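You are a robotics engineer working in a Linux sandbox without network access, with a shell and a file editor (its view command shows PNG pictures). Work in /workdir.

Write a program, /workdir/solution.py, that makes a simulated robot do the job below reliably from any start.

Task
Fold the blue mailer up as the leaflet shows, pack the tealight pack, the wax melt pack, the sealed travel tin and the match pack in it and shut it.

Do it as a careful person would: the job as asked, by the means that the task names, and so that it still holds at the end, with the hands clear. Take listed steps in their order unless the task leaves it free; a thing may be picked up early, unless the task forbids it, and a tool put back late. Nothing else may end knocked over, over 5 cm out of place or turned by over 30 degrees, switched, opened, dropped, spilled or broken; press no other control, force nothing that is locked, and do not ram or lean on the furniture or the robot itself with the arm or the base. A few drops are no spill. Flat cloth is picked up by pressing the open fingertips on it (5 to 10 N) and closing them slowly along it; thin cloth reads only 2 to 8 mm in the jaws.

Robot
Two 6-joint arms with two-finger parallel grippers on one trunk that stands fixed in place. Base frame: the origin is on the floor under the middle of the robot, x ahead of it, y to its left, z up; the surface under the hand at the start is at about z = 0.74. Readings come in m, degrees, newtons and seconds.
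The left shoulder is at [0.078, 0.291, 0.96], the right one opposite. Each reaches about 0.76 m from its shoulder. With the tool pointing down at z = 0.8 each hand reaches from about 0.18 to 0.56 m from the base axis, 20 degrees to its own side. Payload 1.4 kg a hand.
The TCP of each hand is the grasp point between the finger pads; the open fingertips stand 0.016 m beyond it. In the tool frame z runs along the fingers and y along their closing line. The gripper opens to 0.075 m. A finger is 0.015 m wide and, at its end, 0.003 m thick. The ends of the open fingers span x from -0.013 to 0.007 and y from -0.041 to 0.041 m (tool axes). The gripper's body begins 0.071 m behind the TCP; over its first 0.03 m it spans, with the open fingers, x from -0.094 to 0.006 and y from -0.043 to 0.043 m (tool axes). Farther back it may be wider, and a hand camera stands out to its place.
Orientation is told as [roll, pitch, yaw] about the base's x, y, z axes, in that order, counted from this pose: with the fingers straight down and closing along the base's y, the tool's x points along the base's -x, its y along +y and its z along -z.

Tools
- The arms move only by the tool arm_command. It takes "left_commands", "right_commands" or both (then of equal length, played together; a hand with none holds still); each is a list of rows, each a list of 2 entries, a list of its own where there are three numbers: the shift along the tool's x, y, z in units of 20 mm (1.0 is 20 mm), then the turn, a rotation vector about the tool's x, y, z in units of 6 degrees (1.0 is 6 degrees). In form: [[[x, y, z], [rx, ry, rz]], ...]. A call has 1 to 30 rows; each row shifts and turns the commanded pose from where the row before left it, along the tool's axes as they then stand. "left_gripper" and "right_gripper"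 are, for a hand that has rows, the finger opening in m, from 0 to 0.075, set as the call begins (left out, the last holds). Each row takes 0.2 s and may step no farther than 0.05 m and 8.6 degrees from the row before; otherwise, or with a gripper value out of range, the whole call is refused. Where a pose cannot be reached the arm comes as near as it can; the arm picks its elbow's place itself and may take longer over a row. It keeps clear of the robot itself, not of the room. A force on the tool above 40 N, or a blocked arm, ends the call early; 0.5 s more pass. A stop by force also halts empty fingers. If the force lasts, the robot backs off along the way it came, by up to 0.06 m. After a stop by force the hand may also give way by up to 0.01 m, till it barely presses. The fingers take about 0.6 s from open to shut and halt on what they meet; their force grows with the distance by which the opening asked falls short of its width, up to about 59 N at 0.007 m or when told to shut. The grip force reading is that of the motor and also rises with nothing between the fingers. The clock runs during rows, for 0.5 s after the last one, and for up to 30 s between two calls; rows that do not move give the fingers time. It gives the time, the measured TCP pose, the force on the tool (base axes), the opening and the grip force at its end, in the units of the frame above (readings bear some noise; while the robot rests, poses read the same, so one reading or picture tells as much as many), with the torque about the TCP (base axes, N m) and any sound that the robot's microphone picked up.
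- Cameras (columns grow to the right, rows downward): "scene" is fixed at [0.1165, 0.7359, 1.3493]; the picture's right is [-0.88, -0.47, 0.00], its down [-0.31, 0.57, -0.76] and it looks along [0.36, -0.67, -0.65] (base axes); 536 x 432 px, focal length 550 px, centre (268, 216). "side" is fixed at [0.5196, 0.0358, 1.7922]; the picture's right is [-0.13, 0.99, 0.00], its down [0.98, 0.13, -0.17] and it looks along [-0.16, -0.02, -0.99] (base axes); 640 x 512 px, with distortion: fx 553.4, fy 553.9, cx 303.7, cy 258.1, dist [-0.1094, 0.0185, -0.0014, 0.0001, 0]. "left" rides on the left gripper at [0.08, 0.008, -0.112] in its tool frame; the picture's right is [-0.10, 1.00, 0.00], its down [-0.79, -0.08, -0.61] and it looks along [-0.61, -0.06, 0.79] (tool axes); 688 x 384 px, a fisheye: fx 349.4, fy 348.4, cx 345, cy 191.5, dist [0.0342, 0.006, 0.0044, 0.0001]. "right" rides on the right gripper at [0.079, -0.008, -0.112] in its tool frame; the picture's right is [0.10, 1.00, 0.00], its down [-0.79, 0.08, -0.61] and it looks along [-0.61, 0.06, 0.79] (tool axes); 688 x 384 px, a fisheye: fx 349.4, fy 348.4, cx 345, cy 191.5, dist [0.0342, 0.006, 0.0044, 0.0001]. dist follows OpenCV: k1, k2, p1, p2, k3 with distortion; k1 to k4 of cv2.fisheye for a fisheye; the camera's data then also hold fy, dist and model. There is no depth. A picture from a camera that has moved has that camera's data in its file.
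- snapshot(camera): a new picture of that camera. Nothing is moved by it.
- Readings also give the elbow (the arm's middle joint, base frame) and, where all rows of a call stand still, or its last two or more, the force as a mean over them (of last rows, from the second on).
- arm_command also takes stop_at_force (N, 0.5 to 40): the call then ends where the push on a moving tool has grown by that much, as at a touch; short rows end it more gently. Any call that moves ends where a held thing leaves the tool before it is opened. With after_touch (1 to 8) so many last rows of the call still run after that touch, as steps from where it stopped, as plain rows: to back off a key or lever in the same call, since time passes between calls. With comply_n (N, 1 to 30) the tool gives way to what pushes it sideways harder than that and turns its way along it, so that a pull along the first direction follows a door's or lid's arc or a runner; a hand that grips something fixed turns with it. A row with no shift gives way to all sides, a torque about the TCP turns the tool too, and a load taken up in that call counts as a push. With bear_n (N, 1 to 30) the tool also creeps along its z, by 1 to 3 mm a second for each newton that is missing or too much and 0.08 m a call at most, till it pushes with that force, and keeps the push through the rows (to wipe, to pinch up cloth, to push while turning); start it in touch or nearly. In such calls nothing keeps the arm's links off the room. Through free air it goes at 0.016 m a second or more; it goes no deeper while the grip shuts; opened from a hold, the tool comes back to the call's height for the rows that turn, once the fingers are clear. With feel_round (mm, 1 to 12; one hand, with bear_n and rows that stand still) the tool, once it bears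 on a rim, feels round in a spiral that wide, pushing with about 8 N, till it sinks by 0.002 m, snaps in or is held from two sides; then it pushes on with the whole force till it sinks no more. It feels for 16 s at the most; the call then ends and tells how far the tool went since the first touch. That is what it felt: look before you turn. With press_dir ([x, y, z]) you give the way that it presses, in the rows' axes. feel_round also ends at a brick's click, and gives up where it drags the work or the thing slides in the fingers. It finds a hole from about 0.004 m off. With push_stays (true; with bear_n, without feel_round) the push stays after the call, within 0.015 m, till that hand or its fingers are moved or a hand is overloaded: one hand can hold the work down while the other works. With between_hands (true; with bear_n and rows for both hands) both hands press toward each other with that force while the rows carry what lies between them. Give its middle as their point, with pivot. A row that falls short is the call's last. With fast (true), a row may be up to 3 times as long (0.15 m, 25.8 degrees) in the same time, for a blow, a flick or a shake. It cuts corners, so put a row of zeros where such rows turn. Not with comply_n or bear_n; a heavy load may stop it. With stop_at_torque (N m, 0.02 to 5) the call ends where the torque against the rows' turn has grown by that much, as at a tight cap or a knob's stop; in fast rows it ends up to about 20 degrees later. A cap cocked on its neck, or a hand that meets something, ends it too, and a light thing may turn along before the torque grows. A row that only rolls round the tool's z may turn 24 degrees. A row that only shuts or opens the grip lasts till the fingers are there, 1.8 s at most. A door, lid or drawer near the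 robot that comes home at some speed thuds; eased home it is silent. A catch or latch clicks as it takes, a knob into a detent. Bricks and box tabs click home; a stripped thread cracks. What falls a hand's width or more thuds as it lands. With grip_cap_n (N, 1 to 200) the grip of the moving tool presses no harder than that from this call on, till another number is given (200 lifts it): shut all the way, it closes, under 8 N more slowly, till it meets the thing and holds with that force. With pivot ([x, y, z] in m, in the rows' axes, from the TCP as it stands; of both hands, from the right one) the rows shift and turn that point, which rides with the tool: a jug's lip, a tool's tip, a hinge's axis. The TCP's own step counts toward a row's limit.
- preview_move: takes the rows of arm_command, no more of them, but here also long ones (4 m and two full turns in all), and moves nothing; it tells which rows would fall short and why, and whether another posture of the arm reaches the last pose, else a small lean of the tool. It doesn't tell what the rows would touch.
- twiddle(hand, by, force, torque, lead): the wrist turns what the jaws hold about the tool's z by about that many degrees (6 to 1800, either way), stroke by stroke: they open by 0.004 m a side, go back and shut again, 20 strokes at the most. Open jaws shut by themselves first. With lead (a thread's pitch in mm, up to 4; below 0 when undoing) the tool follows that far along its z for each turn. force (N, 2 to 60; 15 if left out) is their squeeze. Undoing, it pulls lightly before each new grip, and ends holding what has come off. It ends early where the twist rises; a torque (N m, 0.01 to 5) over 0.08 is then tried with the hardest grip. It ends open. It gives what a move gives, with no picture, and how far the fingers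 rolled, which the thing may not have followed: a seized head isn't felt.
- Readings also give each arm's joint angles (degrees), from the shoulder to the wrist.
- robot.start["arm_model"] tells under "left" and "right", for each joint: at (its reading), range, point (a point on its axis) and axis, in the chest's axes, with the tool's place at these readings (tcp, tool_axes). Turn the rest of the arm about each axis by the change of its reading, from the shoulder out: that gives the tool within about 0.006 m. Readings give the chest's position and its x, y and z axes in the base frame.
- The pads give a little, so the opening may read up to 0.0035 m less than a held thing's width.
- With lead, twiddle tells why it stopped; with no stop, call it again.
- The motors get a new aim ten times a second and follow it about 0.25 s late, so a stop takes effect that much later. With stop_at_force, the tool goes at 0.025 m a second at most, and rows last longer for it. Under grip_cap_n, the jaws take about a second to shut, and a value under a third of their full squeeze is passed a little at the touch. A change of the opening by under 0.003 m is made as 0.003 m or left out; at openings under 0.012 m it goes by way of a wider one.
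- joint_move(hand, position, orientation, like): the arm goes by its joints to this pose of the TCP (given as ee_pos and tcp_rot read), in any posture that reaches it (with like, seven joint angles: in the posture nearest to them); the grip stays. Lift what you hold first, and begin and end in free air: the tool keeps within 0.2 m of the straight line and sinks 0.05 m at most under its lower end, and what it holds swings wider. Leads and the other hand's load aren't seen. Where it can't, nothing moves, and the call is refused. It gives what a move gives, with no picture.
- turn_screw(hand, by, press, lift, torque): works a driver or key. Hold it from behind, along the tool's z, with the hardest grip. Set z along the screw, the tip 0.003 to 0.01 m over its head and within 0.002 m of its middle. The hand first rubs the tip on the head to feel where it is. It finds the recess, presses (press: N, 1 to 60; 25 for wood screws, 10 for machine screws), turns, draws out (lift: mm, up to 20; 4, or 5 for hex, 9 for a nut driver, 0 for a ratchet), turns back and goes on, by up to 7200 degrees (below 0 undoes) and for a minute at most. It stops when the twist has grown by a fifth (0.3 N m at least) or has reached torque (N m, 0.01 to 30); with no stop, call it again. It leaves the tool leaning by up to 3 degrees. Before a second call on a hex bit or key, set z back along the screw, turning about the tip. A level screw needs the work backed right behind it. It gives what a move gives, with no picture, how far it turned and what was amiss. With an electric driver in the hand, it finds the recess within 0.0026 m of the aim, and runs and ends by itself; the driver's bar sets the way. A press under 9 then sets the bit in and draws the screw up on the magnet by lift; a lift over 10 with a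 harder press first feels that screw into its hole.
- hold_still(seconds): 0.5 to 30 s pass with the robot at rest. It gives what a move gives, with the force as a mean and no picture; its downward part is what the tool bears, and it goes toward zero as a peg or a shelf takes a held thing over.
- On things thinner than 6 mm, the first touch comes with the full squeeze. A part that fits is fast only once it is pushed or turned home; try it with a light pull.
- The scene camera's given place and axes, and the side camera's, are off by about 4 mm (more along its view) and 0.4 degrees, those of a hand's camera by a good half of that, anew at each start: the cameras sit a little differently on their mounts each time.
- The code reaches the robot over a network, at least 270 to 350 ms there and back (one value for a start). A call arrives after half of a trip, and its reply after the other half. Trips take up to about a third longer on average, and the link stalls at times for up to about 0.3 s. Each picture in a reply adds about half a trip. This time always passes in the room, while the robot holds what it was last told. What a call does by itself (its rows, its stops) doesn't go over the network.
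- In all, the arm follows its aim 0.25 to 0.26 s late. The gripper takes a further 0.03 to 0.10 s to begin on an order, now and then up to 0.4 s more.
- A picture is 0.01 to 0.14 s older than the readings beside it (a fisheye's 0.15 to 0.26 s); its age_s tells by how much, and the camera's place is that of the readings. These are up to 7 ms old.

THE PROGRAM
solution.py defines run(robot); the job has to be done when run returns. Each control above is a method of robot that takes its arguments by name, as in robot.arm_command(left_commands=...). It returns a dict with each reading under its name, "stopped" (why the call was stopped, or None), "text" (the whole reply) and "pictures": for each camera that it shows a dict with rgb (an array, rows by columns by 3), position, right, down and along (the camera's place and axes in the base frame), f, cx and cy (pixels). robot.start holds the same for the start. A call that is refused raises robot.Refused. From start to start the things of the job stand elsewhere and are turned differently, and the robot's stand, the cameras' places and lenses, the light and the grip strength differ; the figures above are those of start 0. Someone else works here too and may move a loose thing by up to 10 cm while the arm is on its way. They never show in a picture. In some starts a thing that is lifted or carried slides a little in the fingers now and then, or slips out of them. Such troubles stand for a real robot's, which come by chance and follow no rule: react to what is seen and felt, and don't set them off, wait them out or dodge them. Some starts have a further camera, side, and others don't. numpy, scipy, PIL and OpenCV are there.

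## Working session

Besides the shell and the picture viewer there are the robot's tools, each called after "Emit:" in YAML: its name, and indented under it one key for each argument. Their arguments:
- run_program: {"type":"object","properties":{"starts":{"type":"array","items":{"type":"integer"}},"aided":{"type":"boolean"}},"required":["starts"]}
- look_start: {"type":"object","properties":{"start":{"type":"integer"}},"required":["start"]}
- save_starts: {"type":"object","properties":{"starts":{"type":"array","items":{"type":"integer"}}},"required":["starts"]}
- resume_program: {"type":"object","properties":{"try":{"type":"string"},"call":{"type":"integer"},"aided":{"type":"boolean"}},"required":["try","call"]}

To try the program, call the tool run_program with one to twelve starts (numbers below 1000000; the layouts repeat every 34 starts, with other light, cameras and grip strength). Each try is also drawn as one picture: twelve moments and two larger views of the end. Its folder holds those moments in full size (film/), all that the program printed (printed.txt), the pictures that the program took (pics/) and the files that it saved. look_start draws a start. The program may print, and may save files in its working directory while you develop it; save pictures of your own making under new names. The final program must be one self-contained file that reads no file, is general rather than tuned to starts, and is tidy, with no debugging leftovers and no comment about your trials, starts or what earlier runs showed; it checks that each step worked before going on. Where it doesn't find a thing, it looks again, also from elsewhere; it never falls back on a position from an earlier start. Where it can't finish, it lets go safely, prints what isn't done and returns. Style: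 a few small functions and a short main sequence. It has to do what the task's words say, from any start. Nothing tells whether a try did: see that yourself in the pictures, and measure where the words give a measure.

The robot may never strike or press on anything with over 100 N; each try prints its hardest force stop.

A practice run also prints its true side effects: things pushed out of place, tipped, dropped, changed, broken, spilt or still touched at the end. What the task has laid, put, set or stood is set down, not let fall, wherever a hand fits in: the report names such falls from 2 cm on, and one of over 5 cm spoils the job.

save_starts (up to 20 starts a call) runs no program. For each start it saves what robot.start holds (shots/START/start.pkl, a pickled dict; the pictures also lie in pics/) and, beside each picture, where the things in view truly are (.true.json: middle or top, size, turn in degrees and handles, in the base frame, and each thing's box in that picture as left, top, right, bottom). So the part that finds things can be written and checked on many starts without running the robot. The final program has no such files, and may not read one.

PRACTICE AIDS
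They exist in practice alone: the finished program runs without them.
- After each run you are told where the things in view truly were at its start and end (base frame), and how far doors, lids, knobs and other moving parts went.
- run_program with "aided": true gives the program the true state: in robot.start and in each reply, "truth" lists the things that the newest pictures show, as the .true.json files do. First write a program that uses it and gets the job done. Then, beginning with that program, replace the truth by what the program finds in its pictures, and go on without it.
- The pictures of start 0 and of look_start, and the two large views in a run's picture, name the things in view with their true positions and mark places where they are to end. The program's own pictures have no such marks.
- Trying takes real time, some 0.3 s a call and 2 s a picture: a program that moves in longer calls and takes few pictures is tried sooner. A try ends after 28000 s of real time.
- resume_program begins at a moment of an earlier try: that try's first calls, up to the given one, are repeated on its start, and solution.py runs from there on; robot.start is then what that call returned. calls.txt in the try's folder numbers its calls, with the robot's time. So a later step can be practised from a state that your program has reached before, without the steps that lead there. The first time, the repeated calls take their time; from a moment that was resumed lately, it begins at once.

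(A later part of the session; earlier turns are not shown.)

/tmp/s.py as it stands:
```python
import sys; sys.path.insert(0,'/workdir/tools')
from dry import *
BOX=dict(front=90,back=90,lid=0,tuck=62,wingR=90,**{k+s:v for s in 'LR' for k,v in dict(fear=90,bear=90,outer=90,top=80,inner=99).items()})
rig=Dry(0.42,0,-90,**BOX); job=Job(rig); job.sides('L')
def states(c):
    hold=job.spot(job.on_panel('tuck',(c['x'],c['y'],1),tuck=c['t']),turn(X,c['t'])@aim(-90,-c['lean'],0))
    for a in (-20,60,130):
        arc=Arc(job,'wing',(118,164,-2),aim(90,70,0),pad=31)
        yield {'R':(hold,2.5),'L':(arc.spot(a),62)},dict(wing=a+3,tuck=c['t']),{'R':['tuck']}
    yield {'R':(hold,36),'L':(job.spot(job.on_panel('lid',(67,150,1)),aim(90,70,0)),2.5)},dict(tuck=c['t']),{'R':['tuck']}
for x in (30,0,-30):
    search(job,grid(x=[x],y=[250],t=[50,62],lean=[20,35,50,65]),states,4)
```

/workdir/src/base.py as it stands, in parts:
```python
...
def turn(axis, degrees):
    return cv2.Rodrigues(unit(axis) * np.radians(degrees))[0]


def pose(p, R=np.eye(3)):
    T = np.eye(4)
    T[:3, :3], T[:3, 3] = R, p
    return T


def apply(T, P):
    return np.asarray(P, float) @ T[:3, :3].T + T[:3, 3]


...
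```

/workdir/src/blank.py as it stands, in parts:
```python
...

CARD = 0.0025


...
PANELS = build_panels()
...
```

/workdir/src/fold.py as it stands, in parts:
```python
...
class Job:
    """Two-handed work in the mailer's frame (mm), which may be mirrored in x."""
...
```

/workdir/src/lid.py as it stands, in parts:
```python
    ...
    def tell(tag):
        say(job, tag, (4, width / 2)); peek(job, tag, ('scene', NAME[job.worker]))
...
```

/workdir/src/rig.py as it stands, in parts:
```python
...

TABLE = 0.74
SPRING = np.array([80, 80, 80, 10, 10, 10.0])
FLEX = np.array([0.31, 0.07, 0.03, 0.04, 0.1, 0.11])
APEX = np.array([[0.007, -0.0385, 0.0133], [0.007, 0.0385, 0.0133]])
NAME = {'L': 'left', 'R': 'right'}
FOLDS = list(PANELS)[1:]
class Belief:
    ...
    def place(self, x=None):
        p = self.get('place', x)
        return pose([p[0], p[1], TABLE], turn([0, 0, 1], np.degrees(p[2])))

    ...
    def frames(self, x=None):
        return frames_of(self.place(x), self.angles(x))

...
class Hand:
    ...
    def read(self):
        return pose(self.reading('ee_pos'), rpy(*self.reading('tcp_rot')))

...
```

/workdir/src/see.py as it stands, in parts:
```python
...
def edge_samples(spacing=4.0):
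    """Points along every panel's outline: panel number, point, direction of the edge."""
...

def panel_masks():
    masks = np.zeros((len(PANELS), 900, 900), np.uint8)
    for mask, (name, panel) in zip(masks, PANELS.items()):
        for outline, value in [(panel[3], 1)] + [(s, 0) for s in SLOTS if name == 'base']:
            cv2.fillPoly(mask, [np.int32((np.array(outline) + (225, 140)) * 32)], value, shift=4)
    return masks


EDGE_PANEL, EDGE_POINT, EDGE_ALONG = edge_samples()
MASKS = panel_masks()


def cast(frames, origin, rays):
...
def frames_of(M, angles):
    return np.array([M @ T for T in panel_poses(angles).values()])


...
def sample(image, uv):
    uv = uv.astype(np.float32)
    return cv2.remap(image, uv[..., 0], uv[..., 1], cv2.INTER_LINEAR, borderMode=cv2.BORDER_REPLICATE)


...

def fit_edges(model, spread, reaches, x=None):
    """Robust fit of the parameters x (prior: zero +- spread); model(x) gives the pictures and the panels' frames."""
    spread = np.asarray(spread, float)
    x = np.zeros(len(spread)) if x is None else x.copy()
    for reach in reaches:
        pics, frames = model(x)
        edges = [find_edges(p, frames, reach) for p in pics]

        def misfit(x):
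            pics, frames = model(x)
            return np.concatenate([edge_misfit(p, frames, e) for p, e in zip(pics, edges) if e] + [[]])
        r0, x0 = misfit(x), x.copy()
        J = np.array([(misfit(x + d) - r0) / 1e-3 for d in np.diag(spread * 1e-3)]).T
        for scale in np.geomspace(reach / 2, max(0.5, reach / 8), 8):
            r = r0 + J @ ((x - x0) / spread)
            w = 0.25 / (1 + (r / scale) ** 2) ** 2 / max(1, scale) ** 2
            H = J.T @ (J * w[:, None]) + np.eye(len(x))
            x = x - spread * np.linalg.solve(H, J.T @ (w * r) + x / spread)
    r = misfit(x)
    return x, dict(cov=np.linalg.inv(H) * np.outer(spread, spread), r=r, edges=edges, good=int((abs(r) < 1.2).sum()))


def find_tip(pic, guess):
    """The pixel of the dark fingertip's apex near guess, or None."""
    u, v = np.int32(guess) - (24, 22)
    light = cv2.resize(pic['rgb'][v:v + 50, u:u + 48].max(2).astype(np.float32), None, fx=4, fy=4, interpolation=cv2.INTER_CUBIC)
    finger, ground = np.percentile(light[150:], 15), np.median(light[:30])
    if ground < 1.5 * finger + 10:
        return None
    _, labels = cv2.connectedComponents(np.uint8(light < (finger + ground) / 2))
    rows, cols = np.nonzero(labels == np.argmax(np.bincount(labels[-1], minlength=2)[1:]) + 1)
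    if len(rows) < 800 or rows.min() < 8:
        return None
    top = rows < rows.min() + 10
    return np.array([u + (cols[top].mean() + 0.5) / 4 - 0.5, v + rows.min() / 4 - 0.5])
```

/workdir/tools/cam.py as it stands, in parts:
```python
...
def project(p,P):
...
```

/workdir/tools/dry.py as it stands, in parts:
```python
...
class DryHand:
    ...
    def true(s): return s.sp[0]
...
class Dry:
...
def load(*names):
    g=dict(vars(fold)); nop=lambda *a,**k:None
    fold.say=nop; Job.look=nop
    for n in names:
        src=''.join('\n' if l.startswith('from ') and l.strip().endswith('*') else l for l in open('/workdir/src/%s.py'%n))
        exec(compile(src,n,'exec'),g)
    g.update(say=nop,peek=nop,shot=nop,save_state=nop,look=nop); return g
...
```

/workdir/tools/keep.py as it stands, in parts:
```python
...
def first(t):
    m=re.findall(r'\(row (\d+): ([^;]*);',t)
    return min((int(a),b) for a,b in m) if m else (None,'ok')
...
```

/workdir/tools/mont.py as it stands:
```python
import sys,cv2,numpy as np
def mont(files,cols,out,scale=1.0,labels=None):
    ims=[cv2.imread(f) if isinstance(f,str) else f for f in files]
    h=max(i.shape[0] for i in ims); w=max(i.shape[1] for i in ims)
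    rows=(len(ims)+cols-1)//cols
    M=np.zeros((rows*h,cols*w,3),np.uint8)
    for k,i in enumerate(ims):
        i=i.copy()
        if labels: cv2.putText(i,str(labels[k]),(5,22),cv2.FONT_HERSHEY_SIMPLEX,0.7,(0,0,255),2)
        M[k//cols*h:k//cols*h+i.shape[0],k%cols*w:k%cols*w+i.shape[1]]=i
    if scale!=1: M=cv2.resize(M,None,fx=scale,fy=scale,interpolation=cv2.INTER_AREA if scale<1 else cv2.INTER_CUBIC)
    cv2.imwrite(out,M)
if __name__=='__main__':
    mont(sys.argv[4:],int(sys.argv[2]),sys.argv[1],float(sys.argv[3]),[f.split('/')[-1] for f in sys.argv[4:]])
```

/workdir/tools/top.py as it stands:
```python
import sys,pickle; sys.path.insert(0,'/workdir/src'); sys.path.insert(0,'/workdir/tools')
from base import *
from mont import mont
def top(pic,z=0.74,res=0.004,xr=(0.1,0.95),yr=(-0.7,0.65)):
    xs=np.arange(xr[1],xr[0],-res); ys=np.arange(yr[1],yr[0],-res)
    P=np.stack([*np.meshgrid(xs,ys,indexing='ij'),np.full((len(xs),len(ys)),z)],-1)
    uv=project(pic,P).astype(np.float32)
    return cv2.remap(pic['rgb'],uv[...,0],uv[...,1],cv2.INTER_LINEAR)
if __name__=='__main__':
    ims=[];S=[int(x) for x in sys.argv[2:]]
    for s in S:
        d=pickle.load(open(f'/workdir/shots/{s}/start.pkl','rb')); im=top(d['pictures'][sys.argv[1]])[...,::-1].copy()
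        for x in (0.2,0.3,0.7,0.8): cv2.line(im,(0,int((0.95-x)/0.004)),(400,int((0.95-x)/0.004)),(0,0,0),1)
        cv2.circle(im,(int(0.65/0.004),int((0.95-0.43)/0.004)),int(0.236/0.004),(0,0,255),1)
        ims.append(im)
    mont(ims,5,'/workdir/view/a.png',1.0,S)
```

View /workdir/view/a.png

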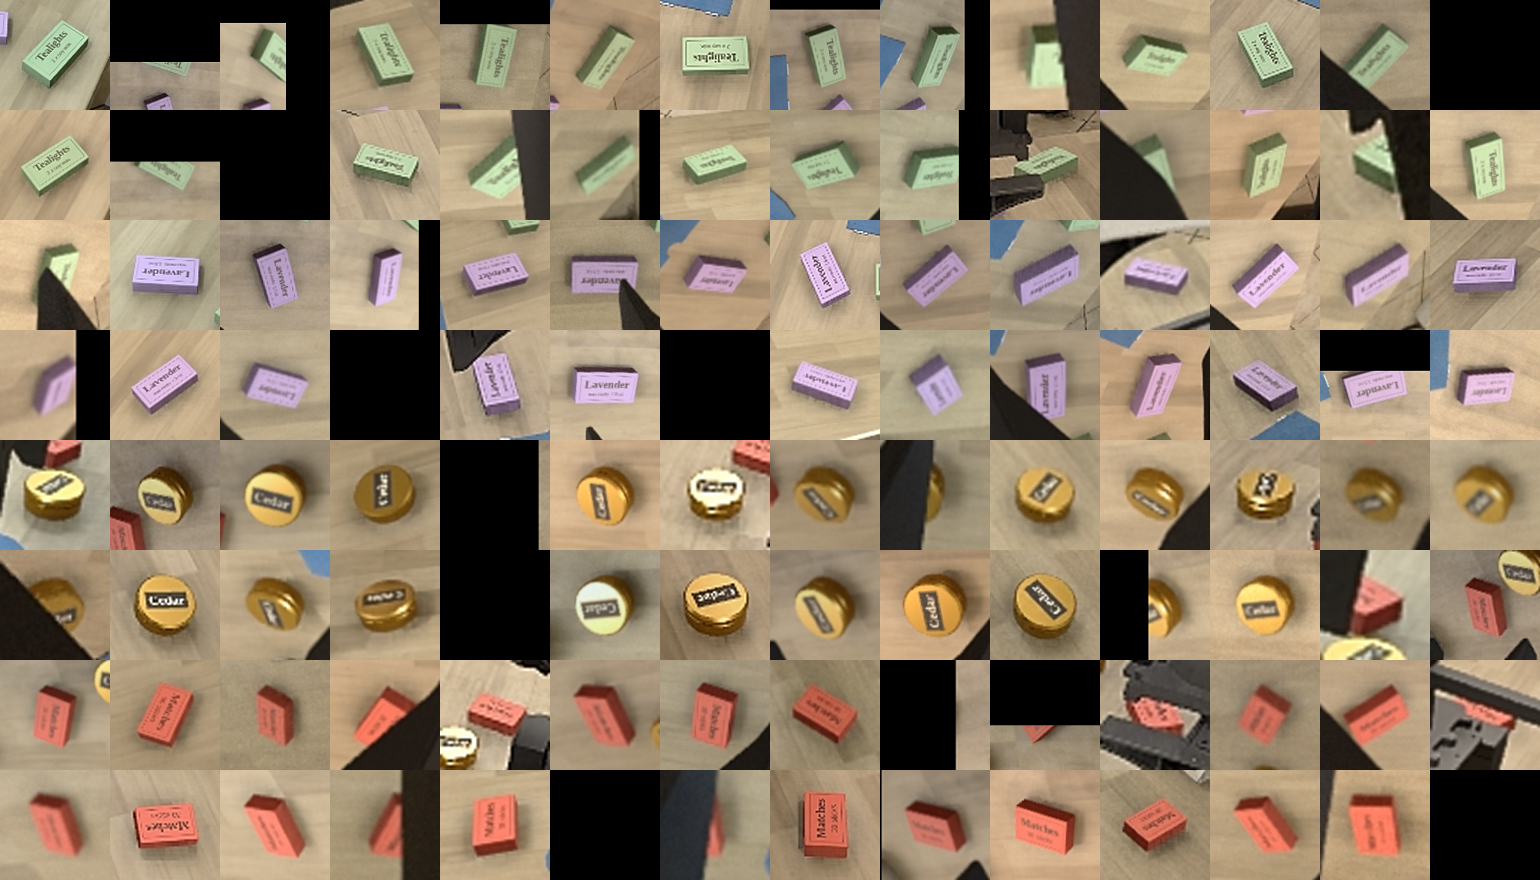

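```bash
cd /workdir && cat > /tmp/col2.py <<'E'
import sys,json,glob,pickle; sys.path.insert(0,'/workdir/src'); sys.path.insert(0,'/workdir/tools')
from see import *
from top import top
from mont import mont
names=['tealight pack','wax melt pack','sealed travel tin','match pack']
def chroma(rgb):
    L=np.log(rgb.astype(np.float32)+6); return np.stack([L[...,0]-L[...,1],L[...,2]-L[...,1]],-1)
H={n:np.zeros((240,240)) for n in names+['table','blue']}
W=[]
for s in range(34):
    d=pickle.load(open(f'shots/{s}/start.pkl','rb'))
    for cam in ('scene','side'):
        pic=d['pictures'][cam]
        T={t['name']:t for t in json.load(open(f'shots/{s}/pics/000_{cam}.true.json'))['things']}
        t=top(pic,xr=(0.3,0.6),yr=(-0.45,0.45)).reshape(-1,3); c=chroma(t); wood=(t.max(1)>60)&(c[:,0]-c[:,1]>0.12)
        w=np.median(c[wood],0); W.append([*w,*np.median(t[wood],0)])
        def add(k,c): H[k]+=np.histogram2d(*(c-w).T,bins=240,range=[[-1.5,1.5]]*2)[0]
        add('table',c[wood]); add('blue',c[(c[:,0]-c[:,1]<-0.15)&(t.max(1)>60)])
        for n in names:
            if n in T and 'box' in T[n]:
                l,tt,r,b=T[n]['box']; p=pic['rgb'][max(tt,0):b,max(l,0):r].reshape(-1,3); c=chroma(p[p.max(1)>45]); add(n,c)
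W=np.array(W); print(W.min(0).round(2),W.max(0).round(2))
ims=[]
for k,h in H.items():
    im=cv2.applyColorMap(np.uint8(255*np.log1p(h)/np.log1p(h.max())),cv2.COLORMAP_TURBO); im=cv2.resize(im,None,fx=2,fy=2,interpolation=0)
    for v in (-1,-.5,0,.5,1):
        i=int((v+1.5)*160); im[i,::2]=255; im[::2,i]=255
    ims.append(im)
mont(ims,3,'view/a.png',1,list(H))
E
python3 /tmp/col2.py
```

```text
[-2.00e-02 -2.40e-01  1.24e+02  1.19e+02  1.02e+02] [ 1.90e-01 -1.40e-01  2.12e+02  1.83e+02  1.55e+02]
```

View /workdir/view/a.png

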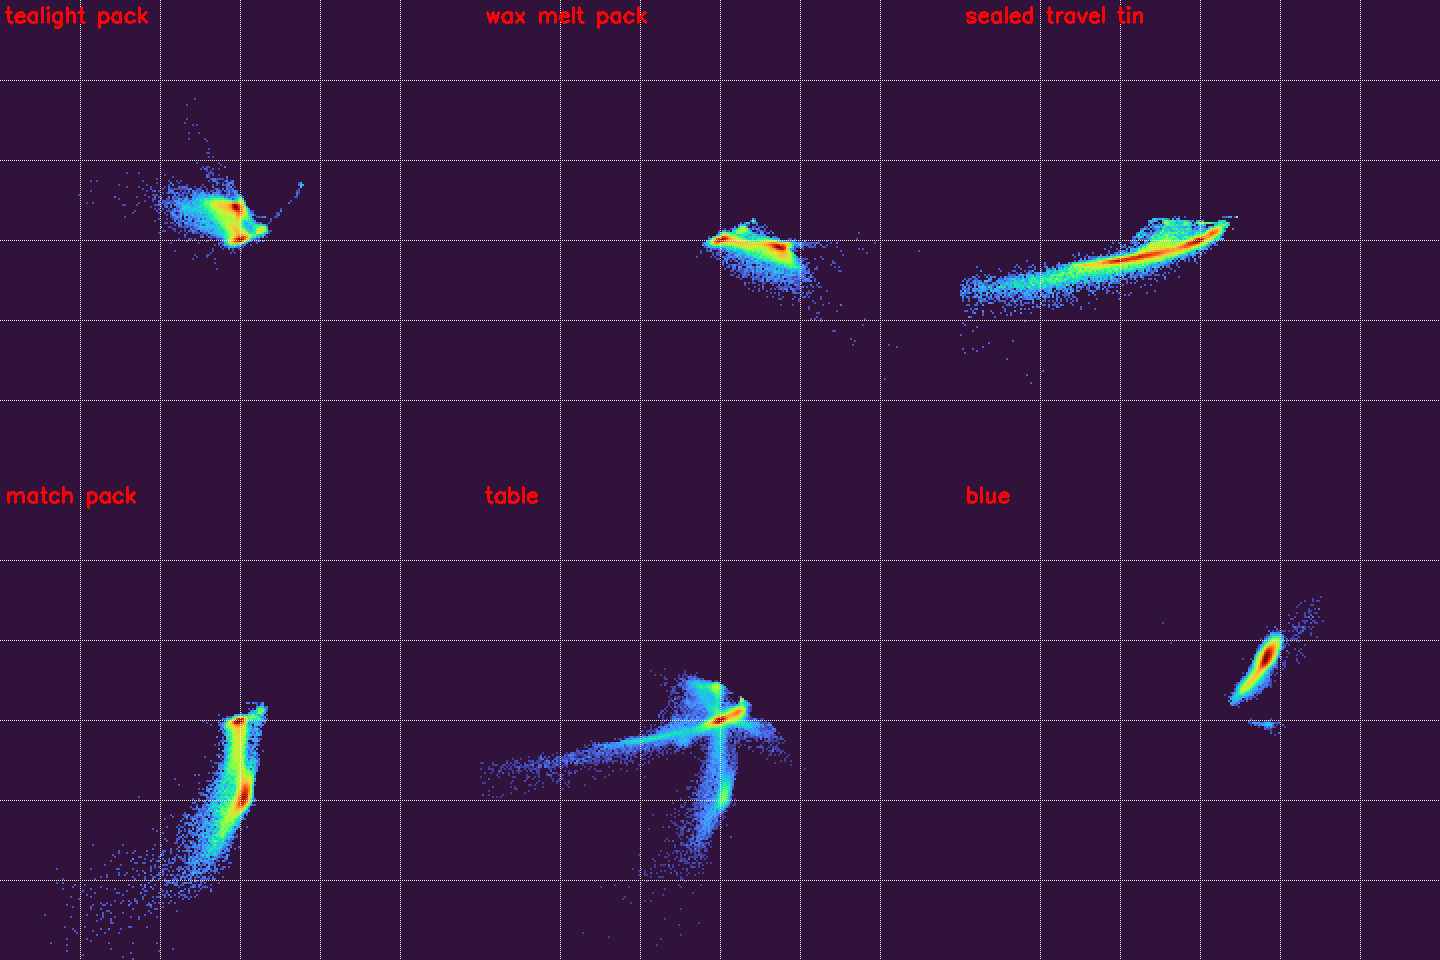

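```bash
cd /workdir && mkdir -p old && cp -r src old/src_051 && rm -f src/oldrig.py && python3 - <<'E'
import re
s=open('src/see.py').read()
a=s.index('def fit_edges'); b=s.index('def find_tip')
s=s[:a]+s[b:]
s+='''

def tints(rgb):
    """Each pixel's redness and blueness, counted from the table's."""
    light = np.log(cv2.GaussianBlur(rgb, (3, 3), 0).astype(np.float32) + 6)
    red, blue = light[..., 0] - light[..., 1], light[..., 2] - light[..., 1]
    wood = (rgb.max(2) > 70) & (abs(red - 0.1) < 0.17) & (abs(blue + 0.21) < 0.12)
    if wood.sum() < 500:
        return red - 0.09, blue + 0.19
    return red - np.median(red[wood]), blue - np.median(blue[wood])


def card_map(rgb):
    """At a third of the size: 1 where a picture shows blue card, -1 where something else, 0 where it is too dark to tell."""
    red, blue = tints(rgb)
    card = (red < -0.2) & (blue > 0.22) & (rgb.max(2) > 25)
    other = ~card & (rgb.max(2) > 75) & (blue - red < 0.12)
    return cv2.resize(card.astype(np.float32) - other, (rgb.shape[1] // 3, rgb.shape[0] // 3), interpolation=cv2.INTER_AREA)


def cover(pic, shown, frames):
    """How much blue card the model's silhouette covers in a picture, less all else that it covers."""
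    mask = np.zeros(shown.shape, np.uint8)
    F = frames[RIM_PANEL]
    uv = project(pic, np.einsum('nij,nj->ni', F[:, :3, :3], RIM_POINT) + F[:, :3, 3])
    uv = np.int32(np.clip((uv - 1) / 3, -900, 900) * 16)
    for outline in np.split(uv, np.flatnonzero(np.diff(RIM_PANEL)) + 1):
        cv2.fillPoly(mask, [outline], 1, shift=4)
    return float(shown[mask > 0].sum())


def climb(score, start, steps, halvings=3):
    """Pattern search for the highest score."""
    best, top = np.array(start, float), score(start)
    for level in range(halvings):
        for _ in range(12):
            before = top
            for step in np.vstack([np.diag(steps), -np.diag(steps)]) / 2 ** level:
                value = score(best + step)
                if value > top:
                    best, top = best + step, value
            if top == before:
                break
    return top, best


def on_table(pic, uv, z=TABLE):
    """The point at height z that a pixel shows."""
    ahead = np.asarray(pic['position']) + np.asarray(pic['along']) * min(0.5, (pic['position'][2] - z) / max(0.2, -pic['along'][2]))
    return least_squares(lambda p: project(pic, [*p, z]) - uv, ahead[:2], x_scale=0.01, max_nfev=30).x


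def item_mask(rgb, name):
    red, blue = tints(rgb)
    mask = {'tealight pack': lambda: (red + 1.2 * np.maximum(blue, 0) < -0.1) & (blue > -0.55),
            'wax melt pack': lambda: (blue > 0.21) & (red > -0.025) & (red < 0.35),
            'sealed travel tin': lambda: (blue < -0.17) & (red > -0.1) & (red < 0.14 - 0.2 * blue),
            'match pack': lambda: red > 0.24 - 0.3 * np.minimum(blue, 0)}[name]() & (rgb.max(2) > 40)
    if name == TIN:
        gleam = (rgb[..., :2].min(2) > 240) & (cv2.dilate(np.uint8(mask), np.ones((25, 25))) > 0)
        mask |= gleam & (np.median(rgb[..., 1]) < 205)
    return cv2.morphologyEx(cv2.morphologyEx(np.uint8(mask), cv2.MORPH_OPEN, np.ones((2, 2))), cv2.MORPH_CLOSE, np.ones((4, 4)))


def item_points(name):
    length, width, height = ITEMS[name]
    if name == TIN:
        rim = COMPASS.T * width / 2
    else:
        rim = np.array([(x * length / 2, y * width / 2) for x in (-1, 0, 1) for y in (-1, 0, 1)])
    return np.array([(*p, z) for p in rim for z in (0, height)]) / 1000


def lying(place, z=TABLE):
    return pose([place[0], place[1], z], turn([0, 0, 1], np.degrees(place[2])))


def find_item(pic, name, floor=TABLE):
    """Fits an item's outline to each patch of its colour. Gives (misfit, place) for each, the best first."""
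    count, labels, stats, centres = cv2.connectedComponentsWithStats(item_mask(pic['rgb'], name))
    points, found = item_points(name), []
    for k in sorted(range(1, count), key=lambda k: -stats[k, 4])[:6]:
        centre = on_table(pic, centres[k], floor + 0.012)
        if stats[k, 4] < 50 or not (0.1 < centre[0] < 0.85 and abs(centre[1]) < 0.65):
            continue
        seen = (np.argwhere(labels == k)[:, ::-1] @ COMPASS).max(0) + 0.3

        def misfit(place):
            return (project(pic, apply(lying(place, floor), points)) @ COMPASS).max(0) - seen
        size = np.mean(seen + np.roll(seen, 12))
        fits = [least_squares(misfit, [*centre, yaw], x_scale=(0.01, 0.01, 0.3), loss='soft_l1', max_nfev=20) for yaw in (0.1, 1.1, 2.1)[:1 if name == TIN else 3]]
        fit = min(fits, key=lambda f: f.cost)
        found.append((max(0, np.mean(abs(fit.fun)) - 0.3) / size, fit.x))
    return sorted(found, key=lambda f: f[0])
'''
s=s.replace("EDGE_PANEL, EDGE_POINT, EDGE_ALONG = edge_samples()\n","EDGE_PANEL, EDGE_POINT, EDGE_ALONG = edge_samples()\nRIM_PANEL, RIM_POINT = rim_samples()\nCOMPASS = np.array([f(np.arange(24) * np.pi / 12) for f in (np.cos, np.sin)])\n")
s=s.replace("def panel_masks():",'''def rim_samples():
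    """The corners of every panel, and enough points between them to follow a fisheye's bend."""
    rows = np.array([[k, *(a + (b - a) * s) / 1000, CARD / 2] for k, panel in enumerate(PANELS.values())
                     for a, b in zip(np.array(panel[3], float), np.roll(panel[3], -1, 0))
                     for s in np.linspace(0, 1, 1 + int(np.linalg.norm(b - a) / 25), endpoint=False)])
    return rows[:, 0].astype(int), rows[:, 1:]


def panel_masks():''')
open('src/see.py','w').write(s)
s=open('src/blank.py').read()
s=s.replace("CARD = 0.0025\n","TABLE = 0.74\nCARD = 0.0025\nTIN = 'sealed travel tin'\nITEMS = {'tealight pack': (82, 42, 19), 'wax melt pack': (75, 40, 18), TIN: (50, 50, 21), 'match pack': (56, 36, 17)}\n")
open('src/blank.py','w').write(s)
s=open('src/rig.py').read().replace("TABLE = 0.74\n","")
open('src/rig.py','w').write(s)
E
cat > /tmp/it.py <<'E'
import sys,json,glob,pickle,time; sys.path.insert(0,'/workdir/src'); sys.path.insert(0,'/workdir/tools')
from see import *
R={}
t0=time.time()
for s in range(34):
    d=pickle.load(open(f'shots/{s}/start.pkl','rb')); T={}
    for f in glob.glob(f'shots/{s}/pics/*.true.json'):
        for t in json.load(open(f))['things']: T[t['name']]=t
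    for cam,pic in d['pictures'].items():
        for n in ITEMS:
            if n not in T: continue
            for m,p in find_item(pic,n):
                e=np.hypot(*(p[:2]-T[n]['centre'][:2]))*1000; ey=(np.degrees(p[2])-T[n]['yaw']+90)%180-90
                R.setdefault((n,cam in('left','right')),[]).append((m,e,abs(ey)*(n!=TIN),s,cam,*p[:2].round(2)))
print(time.time()-t0)
for (n,hand),r in sorted(R.items()):
    A=np.array([x[:3] for x in r]); ok=A[:,1]<(55 if hand else 25)
    print(n,hand,'true',ok.sum(),'misfit pct',np.percentile(A[ok,0],[50,75,90]).round(3),'good',(A[ok,0]<0.04).sum(),'err',np.percentile(A[ok&(A[:,0]<0.04),1:],[50,100],axis=0).round(1).tolist())
    print('   false:',[(round(x[0],3),round(x[1]),*x[3:5],float(x[5]),float(x[6])) for x,o in zip(r,ok) if not o and x[0]<0.07])
E
python3 /tmp/it.py 2>&1 | sed 's/np.float64//g'
```

```text
19.275506734848022
match pack False true 62 misfit pct [0.016 0.024 0.054] good 53 err [[6.5, 0.9], [24.2, 4.7]]
   false: [((0.049), 255, 0, 'side', 0.44, -0.56), ((0.061), 395, 1, 'side', 0.45, -0.58), ((0.065), 303, 4, 'side', 0.49, -0.62), ((0.069), 411, 5, 'side', 0.55, -0.57), ((0.027), 285, 6, 'side', 0.39, -0.52), ((0.043), 413, 7, 'scene', 0.55, -0.56), ((0.031), 315, 9, 'side', 0.49, -0.62), ((0.068), 295, 10, 'scene', 0.51, -0.64), ((0.041), 337, 13, 'scene', 0.48, -0.64), ((0.043), 320, 13, 'side', 0.49, -0.62), ((0.026), 321, 14, 'side', 0.49, -0.62), ((0.065), 438, 15, 'side', 0.39, -0.56), ((0.038), 351, 16, 'side', 0.39, -0.63), ((0.057), 324, 19, 'scene', 0.49, -0.55), ((0.033), 287, 19, 'side', 0.49, -0.51), ((0.033), 378, 21, 'side', 0.45, -0.63), ((0.028), 454, 24, 'side', 0.5, -0.52), ((0.028), 341, 25, 'scene', 0.56, -0.56), ((0.036), 350, 25, 'side', 0.55, -0.58), ((0.062), 346, 28, 'side',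 0.49, -0.53)]
match pack True true 51 misfit pct [0.025 0.064 0.196] good 34 err [[19.2, 3.3], [52.8, 8.9]]
   false: [((0.019), 57, 2, 'left', 0.65, -0.31), ((0.008), 63, 3, 'left', 0.63, -0.32), ((0.011), 61, 6, 'left', 0.47, -0.29), ((0.014), 77, 7, 'left', 0.77, -0.21), ((0.007), 64, 9, 'left', 0.58, -0.35), ((0.045), 250, 12, 'right', 0.45, -0.64), ((0.002), 63, 12, 'left', 0.57, -0.46), ((0.008), 71, 13, 'left', 0.62, -0.36), ((0.051), 346, 30, 'right', 0.43, -0.48)]
sealed travel tin False true 56 misfit pct [0.003 0.01  0.061] good 49 err [[6.3, 0.0], [15.9, 0.0]]
   false: [((0.05), 343, 18, 'side', 0.28, -0.55)]
sealed travel tin True true 50 misfit pct [0.019 0.044 0.228] good 36 err [[25.7, 0.0], [49.9, 0.0]]
   false: [((0.025), 76, 7, 'left', 0.57, -0.27), ((0.017), 64, 13, 'left', 0.53, -0.45), ((0.056), 308, 27, 'right', 0.3, -0.28)]
tealight pack False true 61 misfit pct [0.016 0.024 0.135] good 51 err [[6.7, 0.7], [18.6, 3.2]]
   false: [((0.04), 935, 0, 'scene', 0.33, -0.6), ((0.056), 1005, 1, 'side', 0.34, -0.58), ((0.06), 938, 4, 'side', 0.38, -0.62), ((0.023), 936, 6, 'scene', 0.28, -0.53), ((0.067), 886, 10, 'scene', 0.41, -0.64), ((0.04), 994, 15, 'scene', 0.3, -0.63), ((0.04), 998, 17, 'scene', 0.41, -0.58), ((0.04), 975, 21, 'scene', 0.33, -0.64), ((0.05), 1038, 30, 'scene', 0.35, -0.61)]
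tealight pack True true 55 misfit pct [0.032 0.095 0.259] good 31 err [[23.6, 2.9], [53.7, 10.7]]
   false: [((0.04), 996, 7, 'right', 0.47, -0.6), ((0.02), 93, 12, 'right', 0.63, 0.35), ((0.039), 939, 13, 'right', 0.43, -0.62), ((0.053), 977, 19, 'right', 0.44, -0.52), ((0.047), 990, 22, 'right', 0.44, -0.65), ((0.043), 104, 24, 'right', 0.47, 0.53), ((0.009), 56, 28, 'right', 0.35, 0.43), ((0.059), 940, 31, 'right', 0.34, -0.64), ((0.042), 986, 32, 'right', 0.44, -0.64)]
wax melt pack False true 56 misfit pct [0.02  0.028 0.064] good 47 err [[5.7, 1.0], [12.4, 8.5]]
   false: []
wax melt pack True true 50 misfit pct [0.031 0.051 0.211] good 32 err [[23.2, 2.9], [51.7, 11.3]]
   false: [((0.065), 82, 3, 'right', 0.57, 0.2), ((0.015), 71, 12, 'right', 0.63, 0.21), ((0.058), 103, 14, 'right', 0.63, 0.21), ((0.034), 79, 18, 'right', 0.42, 0.36), ((0.025), 95, 24, 'right', 0.64, 0.44), ((0.011), 73, 28, 'right', 0.45, 0.54), ((0.04), 135, 30, 'right', 0.44, 0.58), ((0.02), 92, 32, 'right', 0.76, 0.32)]
```

```bash
cd /workdir && cat > /tmp/it2.py <<'E'
import sys,json,glob,pickle,time; sys.path.insert(0,'/workdir/src'); sys.path.insert(0,'/workdir/tools')
from see import *
from mont import mont
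ims=[];lab=[]
for s,cam in ((6,'side'),(6,'scene'),(14,'side'),(13,'right'),(25,'scene'),(30,'right'),(4,'left'),(8,'left'),(20,'right')):
    pic=pickle.load(open(f'shots/{s}/start.pkl','rb'))['pictures'][cam]
    for n in ITEMS:
        mask=item_mask(pic['rgb'],n)
        for m,p in find_item(pic,n):
            if m>0.09: continue
            uv=project(pic,apply(lying(p),item_points(n))); c=uv.mean(0); h=np.ptp(uv,axis=0).max()*0.75; k=180/(2*h)
            A=np.array([[k,0,90-k*c[0]],[0,k,90-k*c[1]]]); im=cv2.warpAffine(pic['rgb'][...,::-1].copy(),A,(180,180),flags=cv2.INTER_CUBIC)
            mk=cv2.warpAffine(mask*255,A,(180,180))>127
            cv2.drawContours(im,cv2.findContours(np.uint8(mk),cv2.RETR_LIST,1)[0],-1,(255,255,0),1)
            cv2.polylines(im,[cv2.convexHull(np.int32((uv-c)*k+90))],True,(0,0,0),1)
            ims.append(im); lab.append('%.3f'%m)
mont(ims,8,'view/a.png',1,lab)
E
python3 /tmp/it2.py
```

```text
(no output)
```

View /workdir/view/a.png

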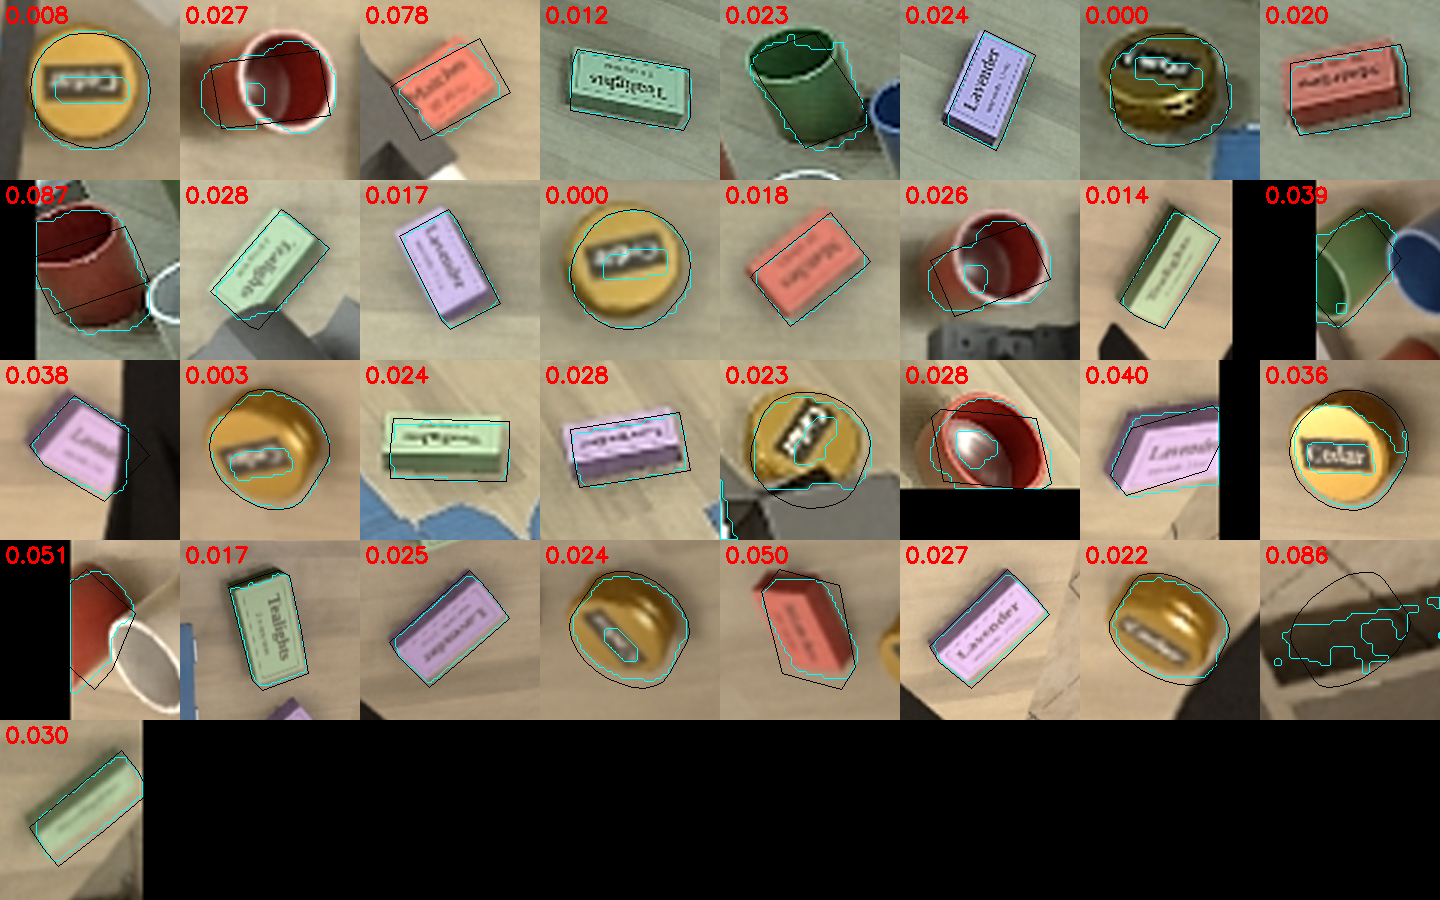

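```bash
cd /workdir && python3 - <<'E'
s=open('src/see.py').read()
s=s.replace("cv2.morphologyEx(cv2.morphologyEx(np.uint8(mask), cv2.MORPH_OPEN, np.ones((2, 2))), cv2.MORPH_CLOSE, np.ones((4, 4)))","cv2.morphologyEx(cv2.medianBlur(np.uint8(mask), 3), cv2.MORPH_CLOSE, np.ones((3, 3)))")
s=s.replace("& (rgb.max(2) > 40)\n    if name","& (rgb.max(2) > 25)\n    if name")
open('src/see.py','w').write(s)
E
cat > /tmp/it3.py <<'E'
import sys,json,glob,pickle,time; sys.path.insert(0,'/workdir/src'); sys.path.insert(0,'/workdir/tools')
from see import *
R={}
for s in range(34):
    d=pickle.load(open(f'shots/{s}/start.pkl','rb')); T={}
    for f in glob.glob(f'shots/{s}/pics/*.true.json'):
        for t in json.load(open(f))['things']: T[t['name']]=t
    for cam,pic in d['pictures'].items():
        red,blue=tints(pic['rgb'])
        for n in ITEMS:
            if n not in T: continue
            for m,p in find_item(pic,n):
                if m>0.06: continue
                e=np.hypot(*(p[:2]-T[n]['centre'][:2]))*1000
                l,w,h=np.array(ITEMS[n])/1000
                g=np.array([(x*l,y*w,h) for x in np.linspace(-.35,.35,7) for y in np.linspace(-.3,.3,5)])
                uv=project(pic,apply(lying(p),g))[None]; ring=project(pic,apply(lying(p),np.c_[COMPASS.T*0.06,np.zeros(24)]))[None]
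                top=sample(pic['rgb'],uv)[0].max(1); rg=sample(pic['rgb'],ring)[0].max(1)
                R.setdefault((n,e<140),[]).append((m,np.percentile(top,60)/np.percentile(rg,70),np.median(sample(red,uv)),np.median(sample(blue,uv)),np.percentile(top,20)/np.percentile(top,80)))
for k,r in sorted(R.items()):
    print(k,len(r)); print(np.percentile(r,[0,5,50,90,100],axis=0).T.round(3))
E
python3 /tmp/it3.py
```

```text
('match pack', np.False_) 17
[[ 0.026  0.027  0.036  0.052  0.059]
 [ 0.474  0.474  0.502  0.782  0.867]
 [ 0.419  0.441  0.6    0.812  0.971]
 [-0.164 -0.139  0.032  0.071  0.09 ]
 [ 0.385  0.393  0.638  0.794  0.894]]
('match pack', np.True_) 100
[[ 0.002  0.003  0.016  0.033  0.054]
 [ 1.108  1.15   1.218  1.288  1.345]
 [ 0.323  0.412  0.484  0.526  0.59 ]
 [-0.056 -0.007  0.021  0.045  0.079]
 [ 0.185  0.825  0.879  0.918  0.955]]
('sealed travel tin', np.False_) 2
[[ 0.047  0.048  0.053  0.057  0.058]
 [ 0.452  0.469  0.614  0.744  0.776]
 [-0.157 -0.14   0.009  0.142  0.176]
 [-0.305 -0.304 -0.298 -0.292 -0.291]
 [ 0.601  0.616  0.757  0.881  0.913]]
('sealed travel tin', np.True_) 87
[[ 0.     0.     0.005  0.031  0.058]
 [ 0.57   0.736  1.112  1.296  1.463]
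 [-0.08  -0.04   0.094  0.114  0.146]
 [-0.474 -0.405 -0.308 -0.181  0.05 ]
 [ 0.386  0.47   0.619  0.778  0.845]]
('tealight pack', np.False_) 12
[[ 0.02   0.03   0.042  0.058  0.059]
 [ 0.362  0.377  0.557  0.603  0.616]
 [-0.592 -0.583 -0.461 -0.352 -0.31 ]
 [-0.472 -0.47  -0.417 -0.261 -0.21 ]
 [ 0.246  0.353  0.557  0.672  0.692]]
('tealight pack', np.True_) 91
[[ 0.     0.007  0.016  0.037  0.056]
 [ 1.     1.026  1.102  1.165  1.228]
 [-0.22  -0.215 -0.205 -0.196 -0.19 ]
 [-0.047 -0.037 -0.024 -0.016 -0.007]
 [ 0.719  0.783  0.871  0.924  0.961]]
('wax melt pack', np.True_) 93
[[0.004 0.007 0.022 0.04  0.057]
 [1.002 1.058 1.123 1.205 1.4  ]
 [0.031 0.038 0.046 0.053 0.062]
 [0.321 0.352 0.372 0.392 0.406]
 [0.517 0.79  0.858 0.9   0.951]]
```

```bash
cd /workdir && python3 - <<'E'
s=open('src/see.py').read()
s=s.replace('''        found.append((max(0, np.mean(abs(fit.fun)) - 0.3) / size, fit.x))
''','''        if name == TIN or lightness(pic, name, lying(fit.x, floor)) > 0.93:
            found.append((max(0, np.mean(abs(fit.fun)) - 0.3) / size, fit.x))
''')
s=s.replace('''def find_item(''','''def lightness(pic, name, T):
    """How light a pack's top is against the table round it; cups of the same tint are darker."""
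    top = np.array([(x, y, 1) for x in np.linspace(-0.35, 0.35, 7) for y in np.linspace(-0.3, 0.3, 5)]) * ITEMS[name] / 1000
    ring = np.c_[COMPASS.T * 0.06, np.zeros(24)]
    top, ring = (sample(pic['rgb'], project(pic, apply(T, P))[None])[0].max(1) for P in (top, ring))
    return np.percentile(top, 60) / (np.percentile(ring, 60) + 1)


def find_item(''')
s=s.replace('''def item_mask(''','''def find_blank(pics):
    """The flat blank's place, sought over the whole table, and the share of it that shows as blue."""
    maps = [card_map(pic['rgb']) for pic in pics]
    grid = np.array([(x, y, TABLE) for x in np.arange(0.14, 0.72, 0.01) for y in np.arange(-0.45, 0.46, 0.01)])
    blue = sum(cv2.remap(m, *np.float32((project(pic, grid) - 1) / 3).T[:, None], cv2.INTER_LINEAR)[0] for pic, m in zip(pics, maps)) > 0.5
    if blue.sum() < 200:
        return None
    flat = frames_of(np.eye(4), {})

    def score(p):
        frames = lying(p) @ pose([0, -0.05, 0]) @ flat
        return sum(cover(pic, m, frames) for pic, m in zip(pics, maps))
    middle = np.median(grid[blue, :2], 0)
    seeds = [climb(score, [*middle, yaw], (0.02, 0.02, 0.15), 1) for yaw in np.arange(12) * np.pi / 6]
    best = climb(score, max(seeds, key=lambda s: s[0])[1], (0.01, 0.01, 0.06))[1]
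    return np.array([*apply(lying(best), [0, -0.05, 0])[:2], best[2]])


def item_mask(''').replace(", and the share of it that shows as blue.",".")
open('src/see.py','w').write(s)
E
cat > /tmp/bl.py <<'E'
import sys,json,glob,pickle,time; sys.path.insert(0,'/workdir/src'); sys.path.insert(0,'/workdir/tools')
from see import *
t0=time.time()
for s in range(34):
    d=pickle.load(open(f'shots/{s}/start.pkl','rb')); T={}
    for f in glob.glob(f'shots/{s}/pics/*.true.json'):
        for t in json.load(open(f))['things']: T[t['name']]=t
    m=T['blue mailer']; o='%2d'%s
    for cams in (('scene',),('left','right'),('scene','left','right')):
        p=find_blank([d['pictures'][c] for c in cams])
        o+=' | none' if p is None else ' | %4.0f %4.0f %4.0f'%(*(p[:2]-m['centre'][:2])*1000,(np.degrees(p[2])-m['yaw']+180)%360-180)
    print(o)
print(time.time()-t0)
E
python3 /tmp/bl.py | paste - -
```

```text
 0 |   -2   -3    0 |  -12   -6    1 |   -6   -8    1	 1 |   -1   -4    0 |    1  -19    0 |   -2   -9    1
 2 |    8    2    0 |   13  -11    1 |    8   -8    0	 3 |   -6    3    1 |   16  -10   -1 |   16  -11    0
 4 |   -3   -7    1 |   -6   14   -0 |   -6   12   -1	 5 |   -5    4   -0 |    0   -8   -3 |   -2   -9   -2
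 6 |    5   -7    0 |  -10   -7    0 |   -4   -8   -1	 7 |   -1   11    1 |    8  -19    4 |    8  -19    4
 8 |   -4    2   -1 |    4   -4   -4 |   -6   -1   -2	 9 |   -7   10   -0 |   11  -17   -1 |    6  -10   -3
10 |    7   20   -0 |    6  -18   -3 |    6  -12   -2	11 |   -3    6    0 |   13  -19   -1 |   12  -19   -1
12 |    5    2   -1 |   13    7   -4 |    7    2   -1	13 |    4   -2   -0 |   -1    1    2 |    1   -4    1
14 |   12  -10    0 |   -7  -18   -2 |   -5  -18   -2	15 |    6  -11    1 |  -11   -4    1 |   -9   -4    1
16 |    1  -10    0 |    2    1   -1 |    1   -2    0	17 |   15  -10    0 |    4  -10    2 |    7  -13    1
18 |   -2    3    1 |  -11    0   -4 |  -10    1   -3	19 |    5   -6    1 |    2    9    3 |    2    7    2
20 |    2   12    0 |  -13  -13   -2 |  -11  -13   -2	21 |   -3   -2   -0 |    5    7    3 |    1   -1    2
22 |   -5    0    0 |    2   -1    3 |    2   -1    3	23 |   13  -13    0 |    4    5   -1 |    4   -5   -1
24 |   -3    0   -1 |   12   18   -4 |    2    8   -1	25 |   -4    1   -0 |  -27   33   -3 |  -22   16   -3
26 |    5  -10   -0 |   -6    4    2 |   -4    1    2	27 |    2    7   -0 |   -1    8    2 |   -1    8    1
28 |   17   -3    2 |    5    5   -3 |    5    5   -3	29 |   -4   16   -1 |   -7   -2    2 |   -4    2    1
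30 |   13   -5    1 |   -2   33    2 |  -12   29    5	31 |    2    3    0 |   -1    2   -1 |   -3    3   -2
32 |    5   -3   -0 |    5   -5   -4 |   10   -2   -1	33 |   -2   -5   -0 |   -2   -1   -1 |   -2   -1   -1
16.504403591156006	
```

```bash
cd /workdir
cat > /tmp/ext.py <<'E'
import sys,json,glob,pickle; sys.path.insert(0,'/workdir/src'); sys.path.insert(0,'/workdir/tools')
from see import *
o=[]
for s in range(34):
    T={}
    for f in glob.glob(f'shots/{s}/pics/*.true.json'):
        for t in json.load(open(f))['things']: T[t['name']]=t
    m=T['blue mailer']; P=apply(lying([*m['centre'][:2],np.radians(m['yaw'])]),RIM_POINT)
    near=min([P[:,0].min()]+[T[n]['centre'][0]-0.02 for n in ITEMS if n in T])
    o.append((round(P[:,0].max(),3),s,m['yaw'],round(P[:,0].min(),3),round(near,3)))
print('; '.join('s%d far%.3f yaw%.0f near%.2f/%.2f'%(s,f,y,n,nn) for f,s,y,n,nn in sorted(o)))
E
python3 /tmp/ext.py; cat /tmp/st.py 2>/dev/null; cat tools/kins.py
```

```text
s18 far0.538 yaw42 near0.10/0.10; s16 far0.555 yaw-164 near0.12/0.12; s30 far0.577 yaw84 near0.16/0.16; s8 far0.592 yaw151 near0.16/0.16; s6 far0.596 yaw32 near0.17/0.17; s2 far0.599 yaw-109 near0.17/0.17; s0 far0.604 yaw-43 near0.17/0.17; s29 far0.605 yaw-106 near0.17/0.17; s15 far0.619 yaw-70 near0.18/0.18; s1 far0.624 yaw165 near0.18/0.18; s31 far0.627 yaw-69 near0.19/0.19; s11 far0.637 yaw-1 near0.21/0.21; s21 far0.650 yaw24 near0.22/0.22; s24 far0.650 yaw-79 near0.23/0.23; s14 far0.651 yaw2 near0.22/0.22; s23 far0.651 yaw-21 near0.21/0.21; s13 far0.661 yaw-80 near0.24/0.24; s20 far0.661 yaw-92 near0.26/0.26; s33 far0.669 yaw-95 near0.26/0.26; s17 far0.670 yaw143 near0.24/0.24; s9 far0.677 yaw-102 near0.25/0.25; s22 far0.680 yaw40 near0.25/0.25; s19 far0.686 yaw-106 near0.26/0.26; s12 far0.691 yaw-104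 near0.26/0.26; s10 far0.698 yaw-178 near0.27/0.27; s26 far0.700 yaw-142 near0.27/0.27; s7 far0.707 yaw-119 near0.27/0.27; s32 far0.710 yaw-76 near0.28/0.28; s4 far0.711 yaw-88 near0.31/0.31; s28 far0.724 yaw-96 near0.31/0.29; s5 far0.737 yaw-98 near0.32/0.32; s3 far0.738 yaw-91 near0.34/0.32; s25 far0.742 yaw-88 near0.34/0.34; s27 far0.753 yaw-107 near0.32/0.32
import sys; sys.path.insert(0,'/workdir/tools')
from dry import *
g=load('steps')
for a in sys.argv[1:]:
    x,y,yaw=map(float,a.split(','))
    rig=Dry(x,y,yaw); rig.quiet=True; job=Job(rig); g['raise_walls'](job); print(a,rig.report(),flush=True)
import sys,pickle; sys.path.insert(0,'/workdir/src')
from base import *
d=pickle.load(open('/workdir/shots/4/start.pkl','rb'))
KIN={'L':Kin(d['arm_model']['left'],d['chest position']),'R':Kin(d['arm_model']['right'],d['chest position'])}
np.set_printoptions(precision=3,suppress=True,linewidth=160)
```

```bash
cd /workdir && time python3 /tmp/st.py 0.327,-0.06,-8 0.36,-0.06,-8 0.40,-0.06,-8 0.45,-0.06,-8 0.327,0.06,-172; python3 - <<'E'
import sys; sys.path.insert(0,'/workdir/tools')
from dry import *
g=load('steps')
rig=Dry(0.327,-0.06,-8); rig.views=((0,35),(0,89)); job=Job(rig); g['raise_walls'](job)
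E
```

```text
0.327,-0.06,-8 raise_walls:182.body=-45 raise_front:70.body=-55 carry:89.body=-37
0.36,-0.06,-8 raise_walls:182.body=-13 raise_front:70.body=-26 carry:89.body=-13
0.40,-0.06,-8 raise_front:70.body=8
0.45,-0.06,-8 
0.327,0.06,-172 raise_walls:182.body=-45 raise_front:70.body=-55 carry:89.body=-37
 1 crack_lid:19 
 2 crack_lid:19 R back:f=0(@1)
 3 crack:7 R back:f=0(@0)
 4 crack:8 L tuck:f=0(@2) R back:f=0(@0)
 5 crack:10 R back:f=0(@0)
 6 crack:13 R back:f=0(@0)
 7 crack_lid:21 R back:f=0(@0)
 8 raise_back:25 
 9 raise_back:25 R base:f=0(@1)
10 raise_back:28 L tuck:f=0(@3) R base:f=0(@0)
11 raise_back:30 R base:f=0(@0) R body=29
12 raise_back:34 L back:f=0(@0) L lid:f=0(@0) R base:f=0(@0) R body=29
13 raise_back:34 L back:f=0(@0) L lid:f=0(@1) R base:f=0(@0) R body=28
14 raise_back:34 L back:f=0(@0) L lid:f=2(@1) LR=44(f-1/f+1@1) R base:f=0(@0) R body=28 R lid:rail=8(@0) R tuck:j56=0(@0) R tuck:j6=0(@0) R tuck:rail=10(@0) R wingR:rail=8(@0)
15 raise_back:36 L back:f=0(@0) L lid:f=5(@1) LR=33(f-1/f+1@1) R base:f=0(@0) R body=23 R lid:f=0(@0) R lid:motor=0(@0) R lid:rail=0(@0) R tuck:cam=9(@0) R tuck:j56=0(@0) R tuck:j6=0(@0) R tuck:motor=0(@0) R tuck:rail=2(@0) R tuck:rod=1(@0) R wingR:f=8(@0) R wingR:rail=0(@0)
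16 raise_back:38 LR=44(f-1/f+1@0) R base:f=0(@0) R body=27 R lid:cam=10(@0) R lid:f=0(@0) R lid:motor=10(@0) R lid:rail=0(@0) R tuck:motor=6(@0) R tuck:rail=0(@0) R wingR:f=6(@0) R wingR:rail=0(@0)
17 raise_walls:175 R base:f=0(@0)
18 raise_walls:176 
19 raise_walls:177 
20 slip_under:52 
21 slip_under:53 L tuck:f=0(@1)
22 slip_under:55 R front:f=0(@2)
23 slip_under:56 L tuck:f=0(@2)
24 raise_front:64 
25 raise_front:65 
26 raise_front:65 L base:f=0(@1) L body=-47
27 raise_front:68 L base:f=0(@0) L body=-53 R front:f=0(@0)
28 raise_front:68 L base:f=0(@0) L body=-53 R front:f=0(@0)
29 raise_front:68 L base:f=0(@0) L body=-53 R fearR:f=8(@2) R front:f=0(@0)
30 raise_front:68 L base:f=0(@0) L body=-53 LR=38(j6/cam@2) R fearR:f=4(@2) R front:f=0(@0) cmdLR=45(j6/cam@2)
31 raise_front:70 L base:f=0(@0) L body=-55 L front:f=12(@0) LR=33(j6/cam@1) R front:f=0(@0) cmdLR=42(j6/cam@1)
32 raise_front:72 L base:f=0(@0) L body=-52 LR=36(j6/cam@0) R front:f=10(@0) cmdLR=44(j6/cam@0)
33 raise_walls:180 
34 raise_walls:181 L base:f=0(@0) L body=-25
35 raise_walls:182 L body=12
36 raise_walls:182 L body=-45
37 raise_walls:182 L body=-45 L front:f=0(@0)
38 carry:89 L body=-37 L front:f=0(@11)
39 raise_walls:185 L front:f=0(@0)
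real	0m15.646s
user	0m14.484s
sys	0m0.049s
```

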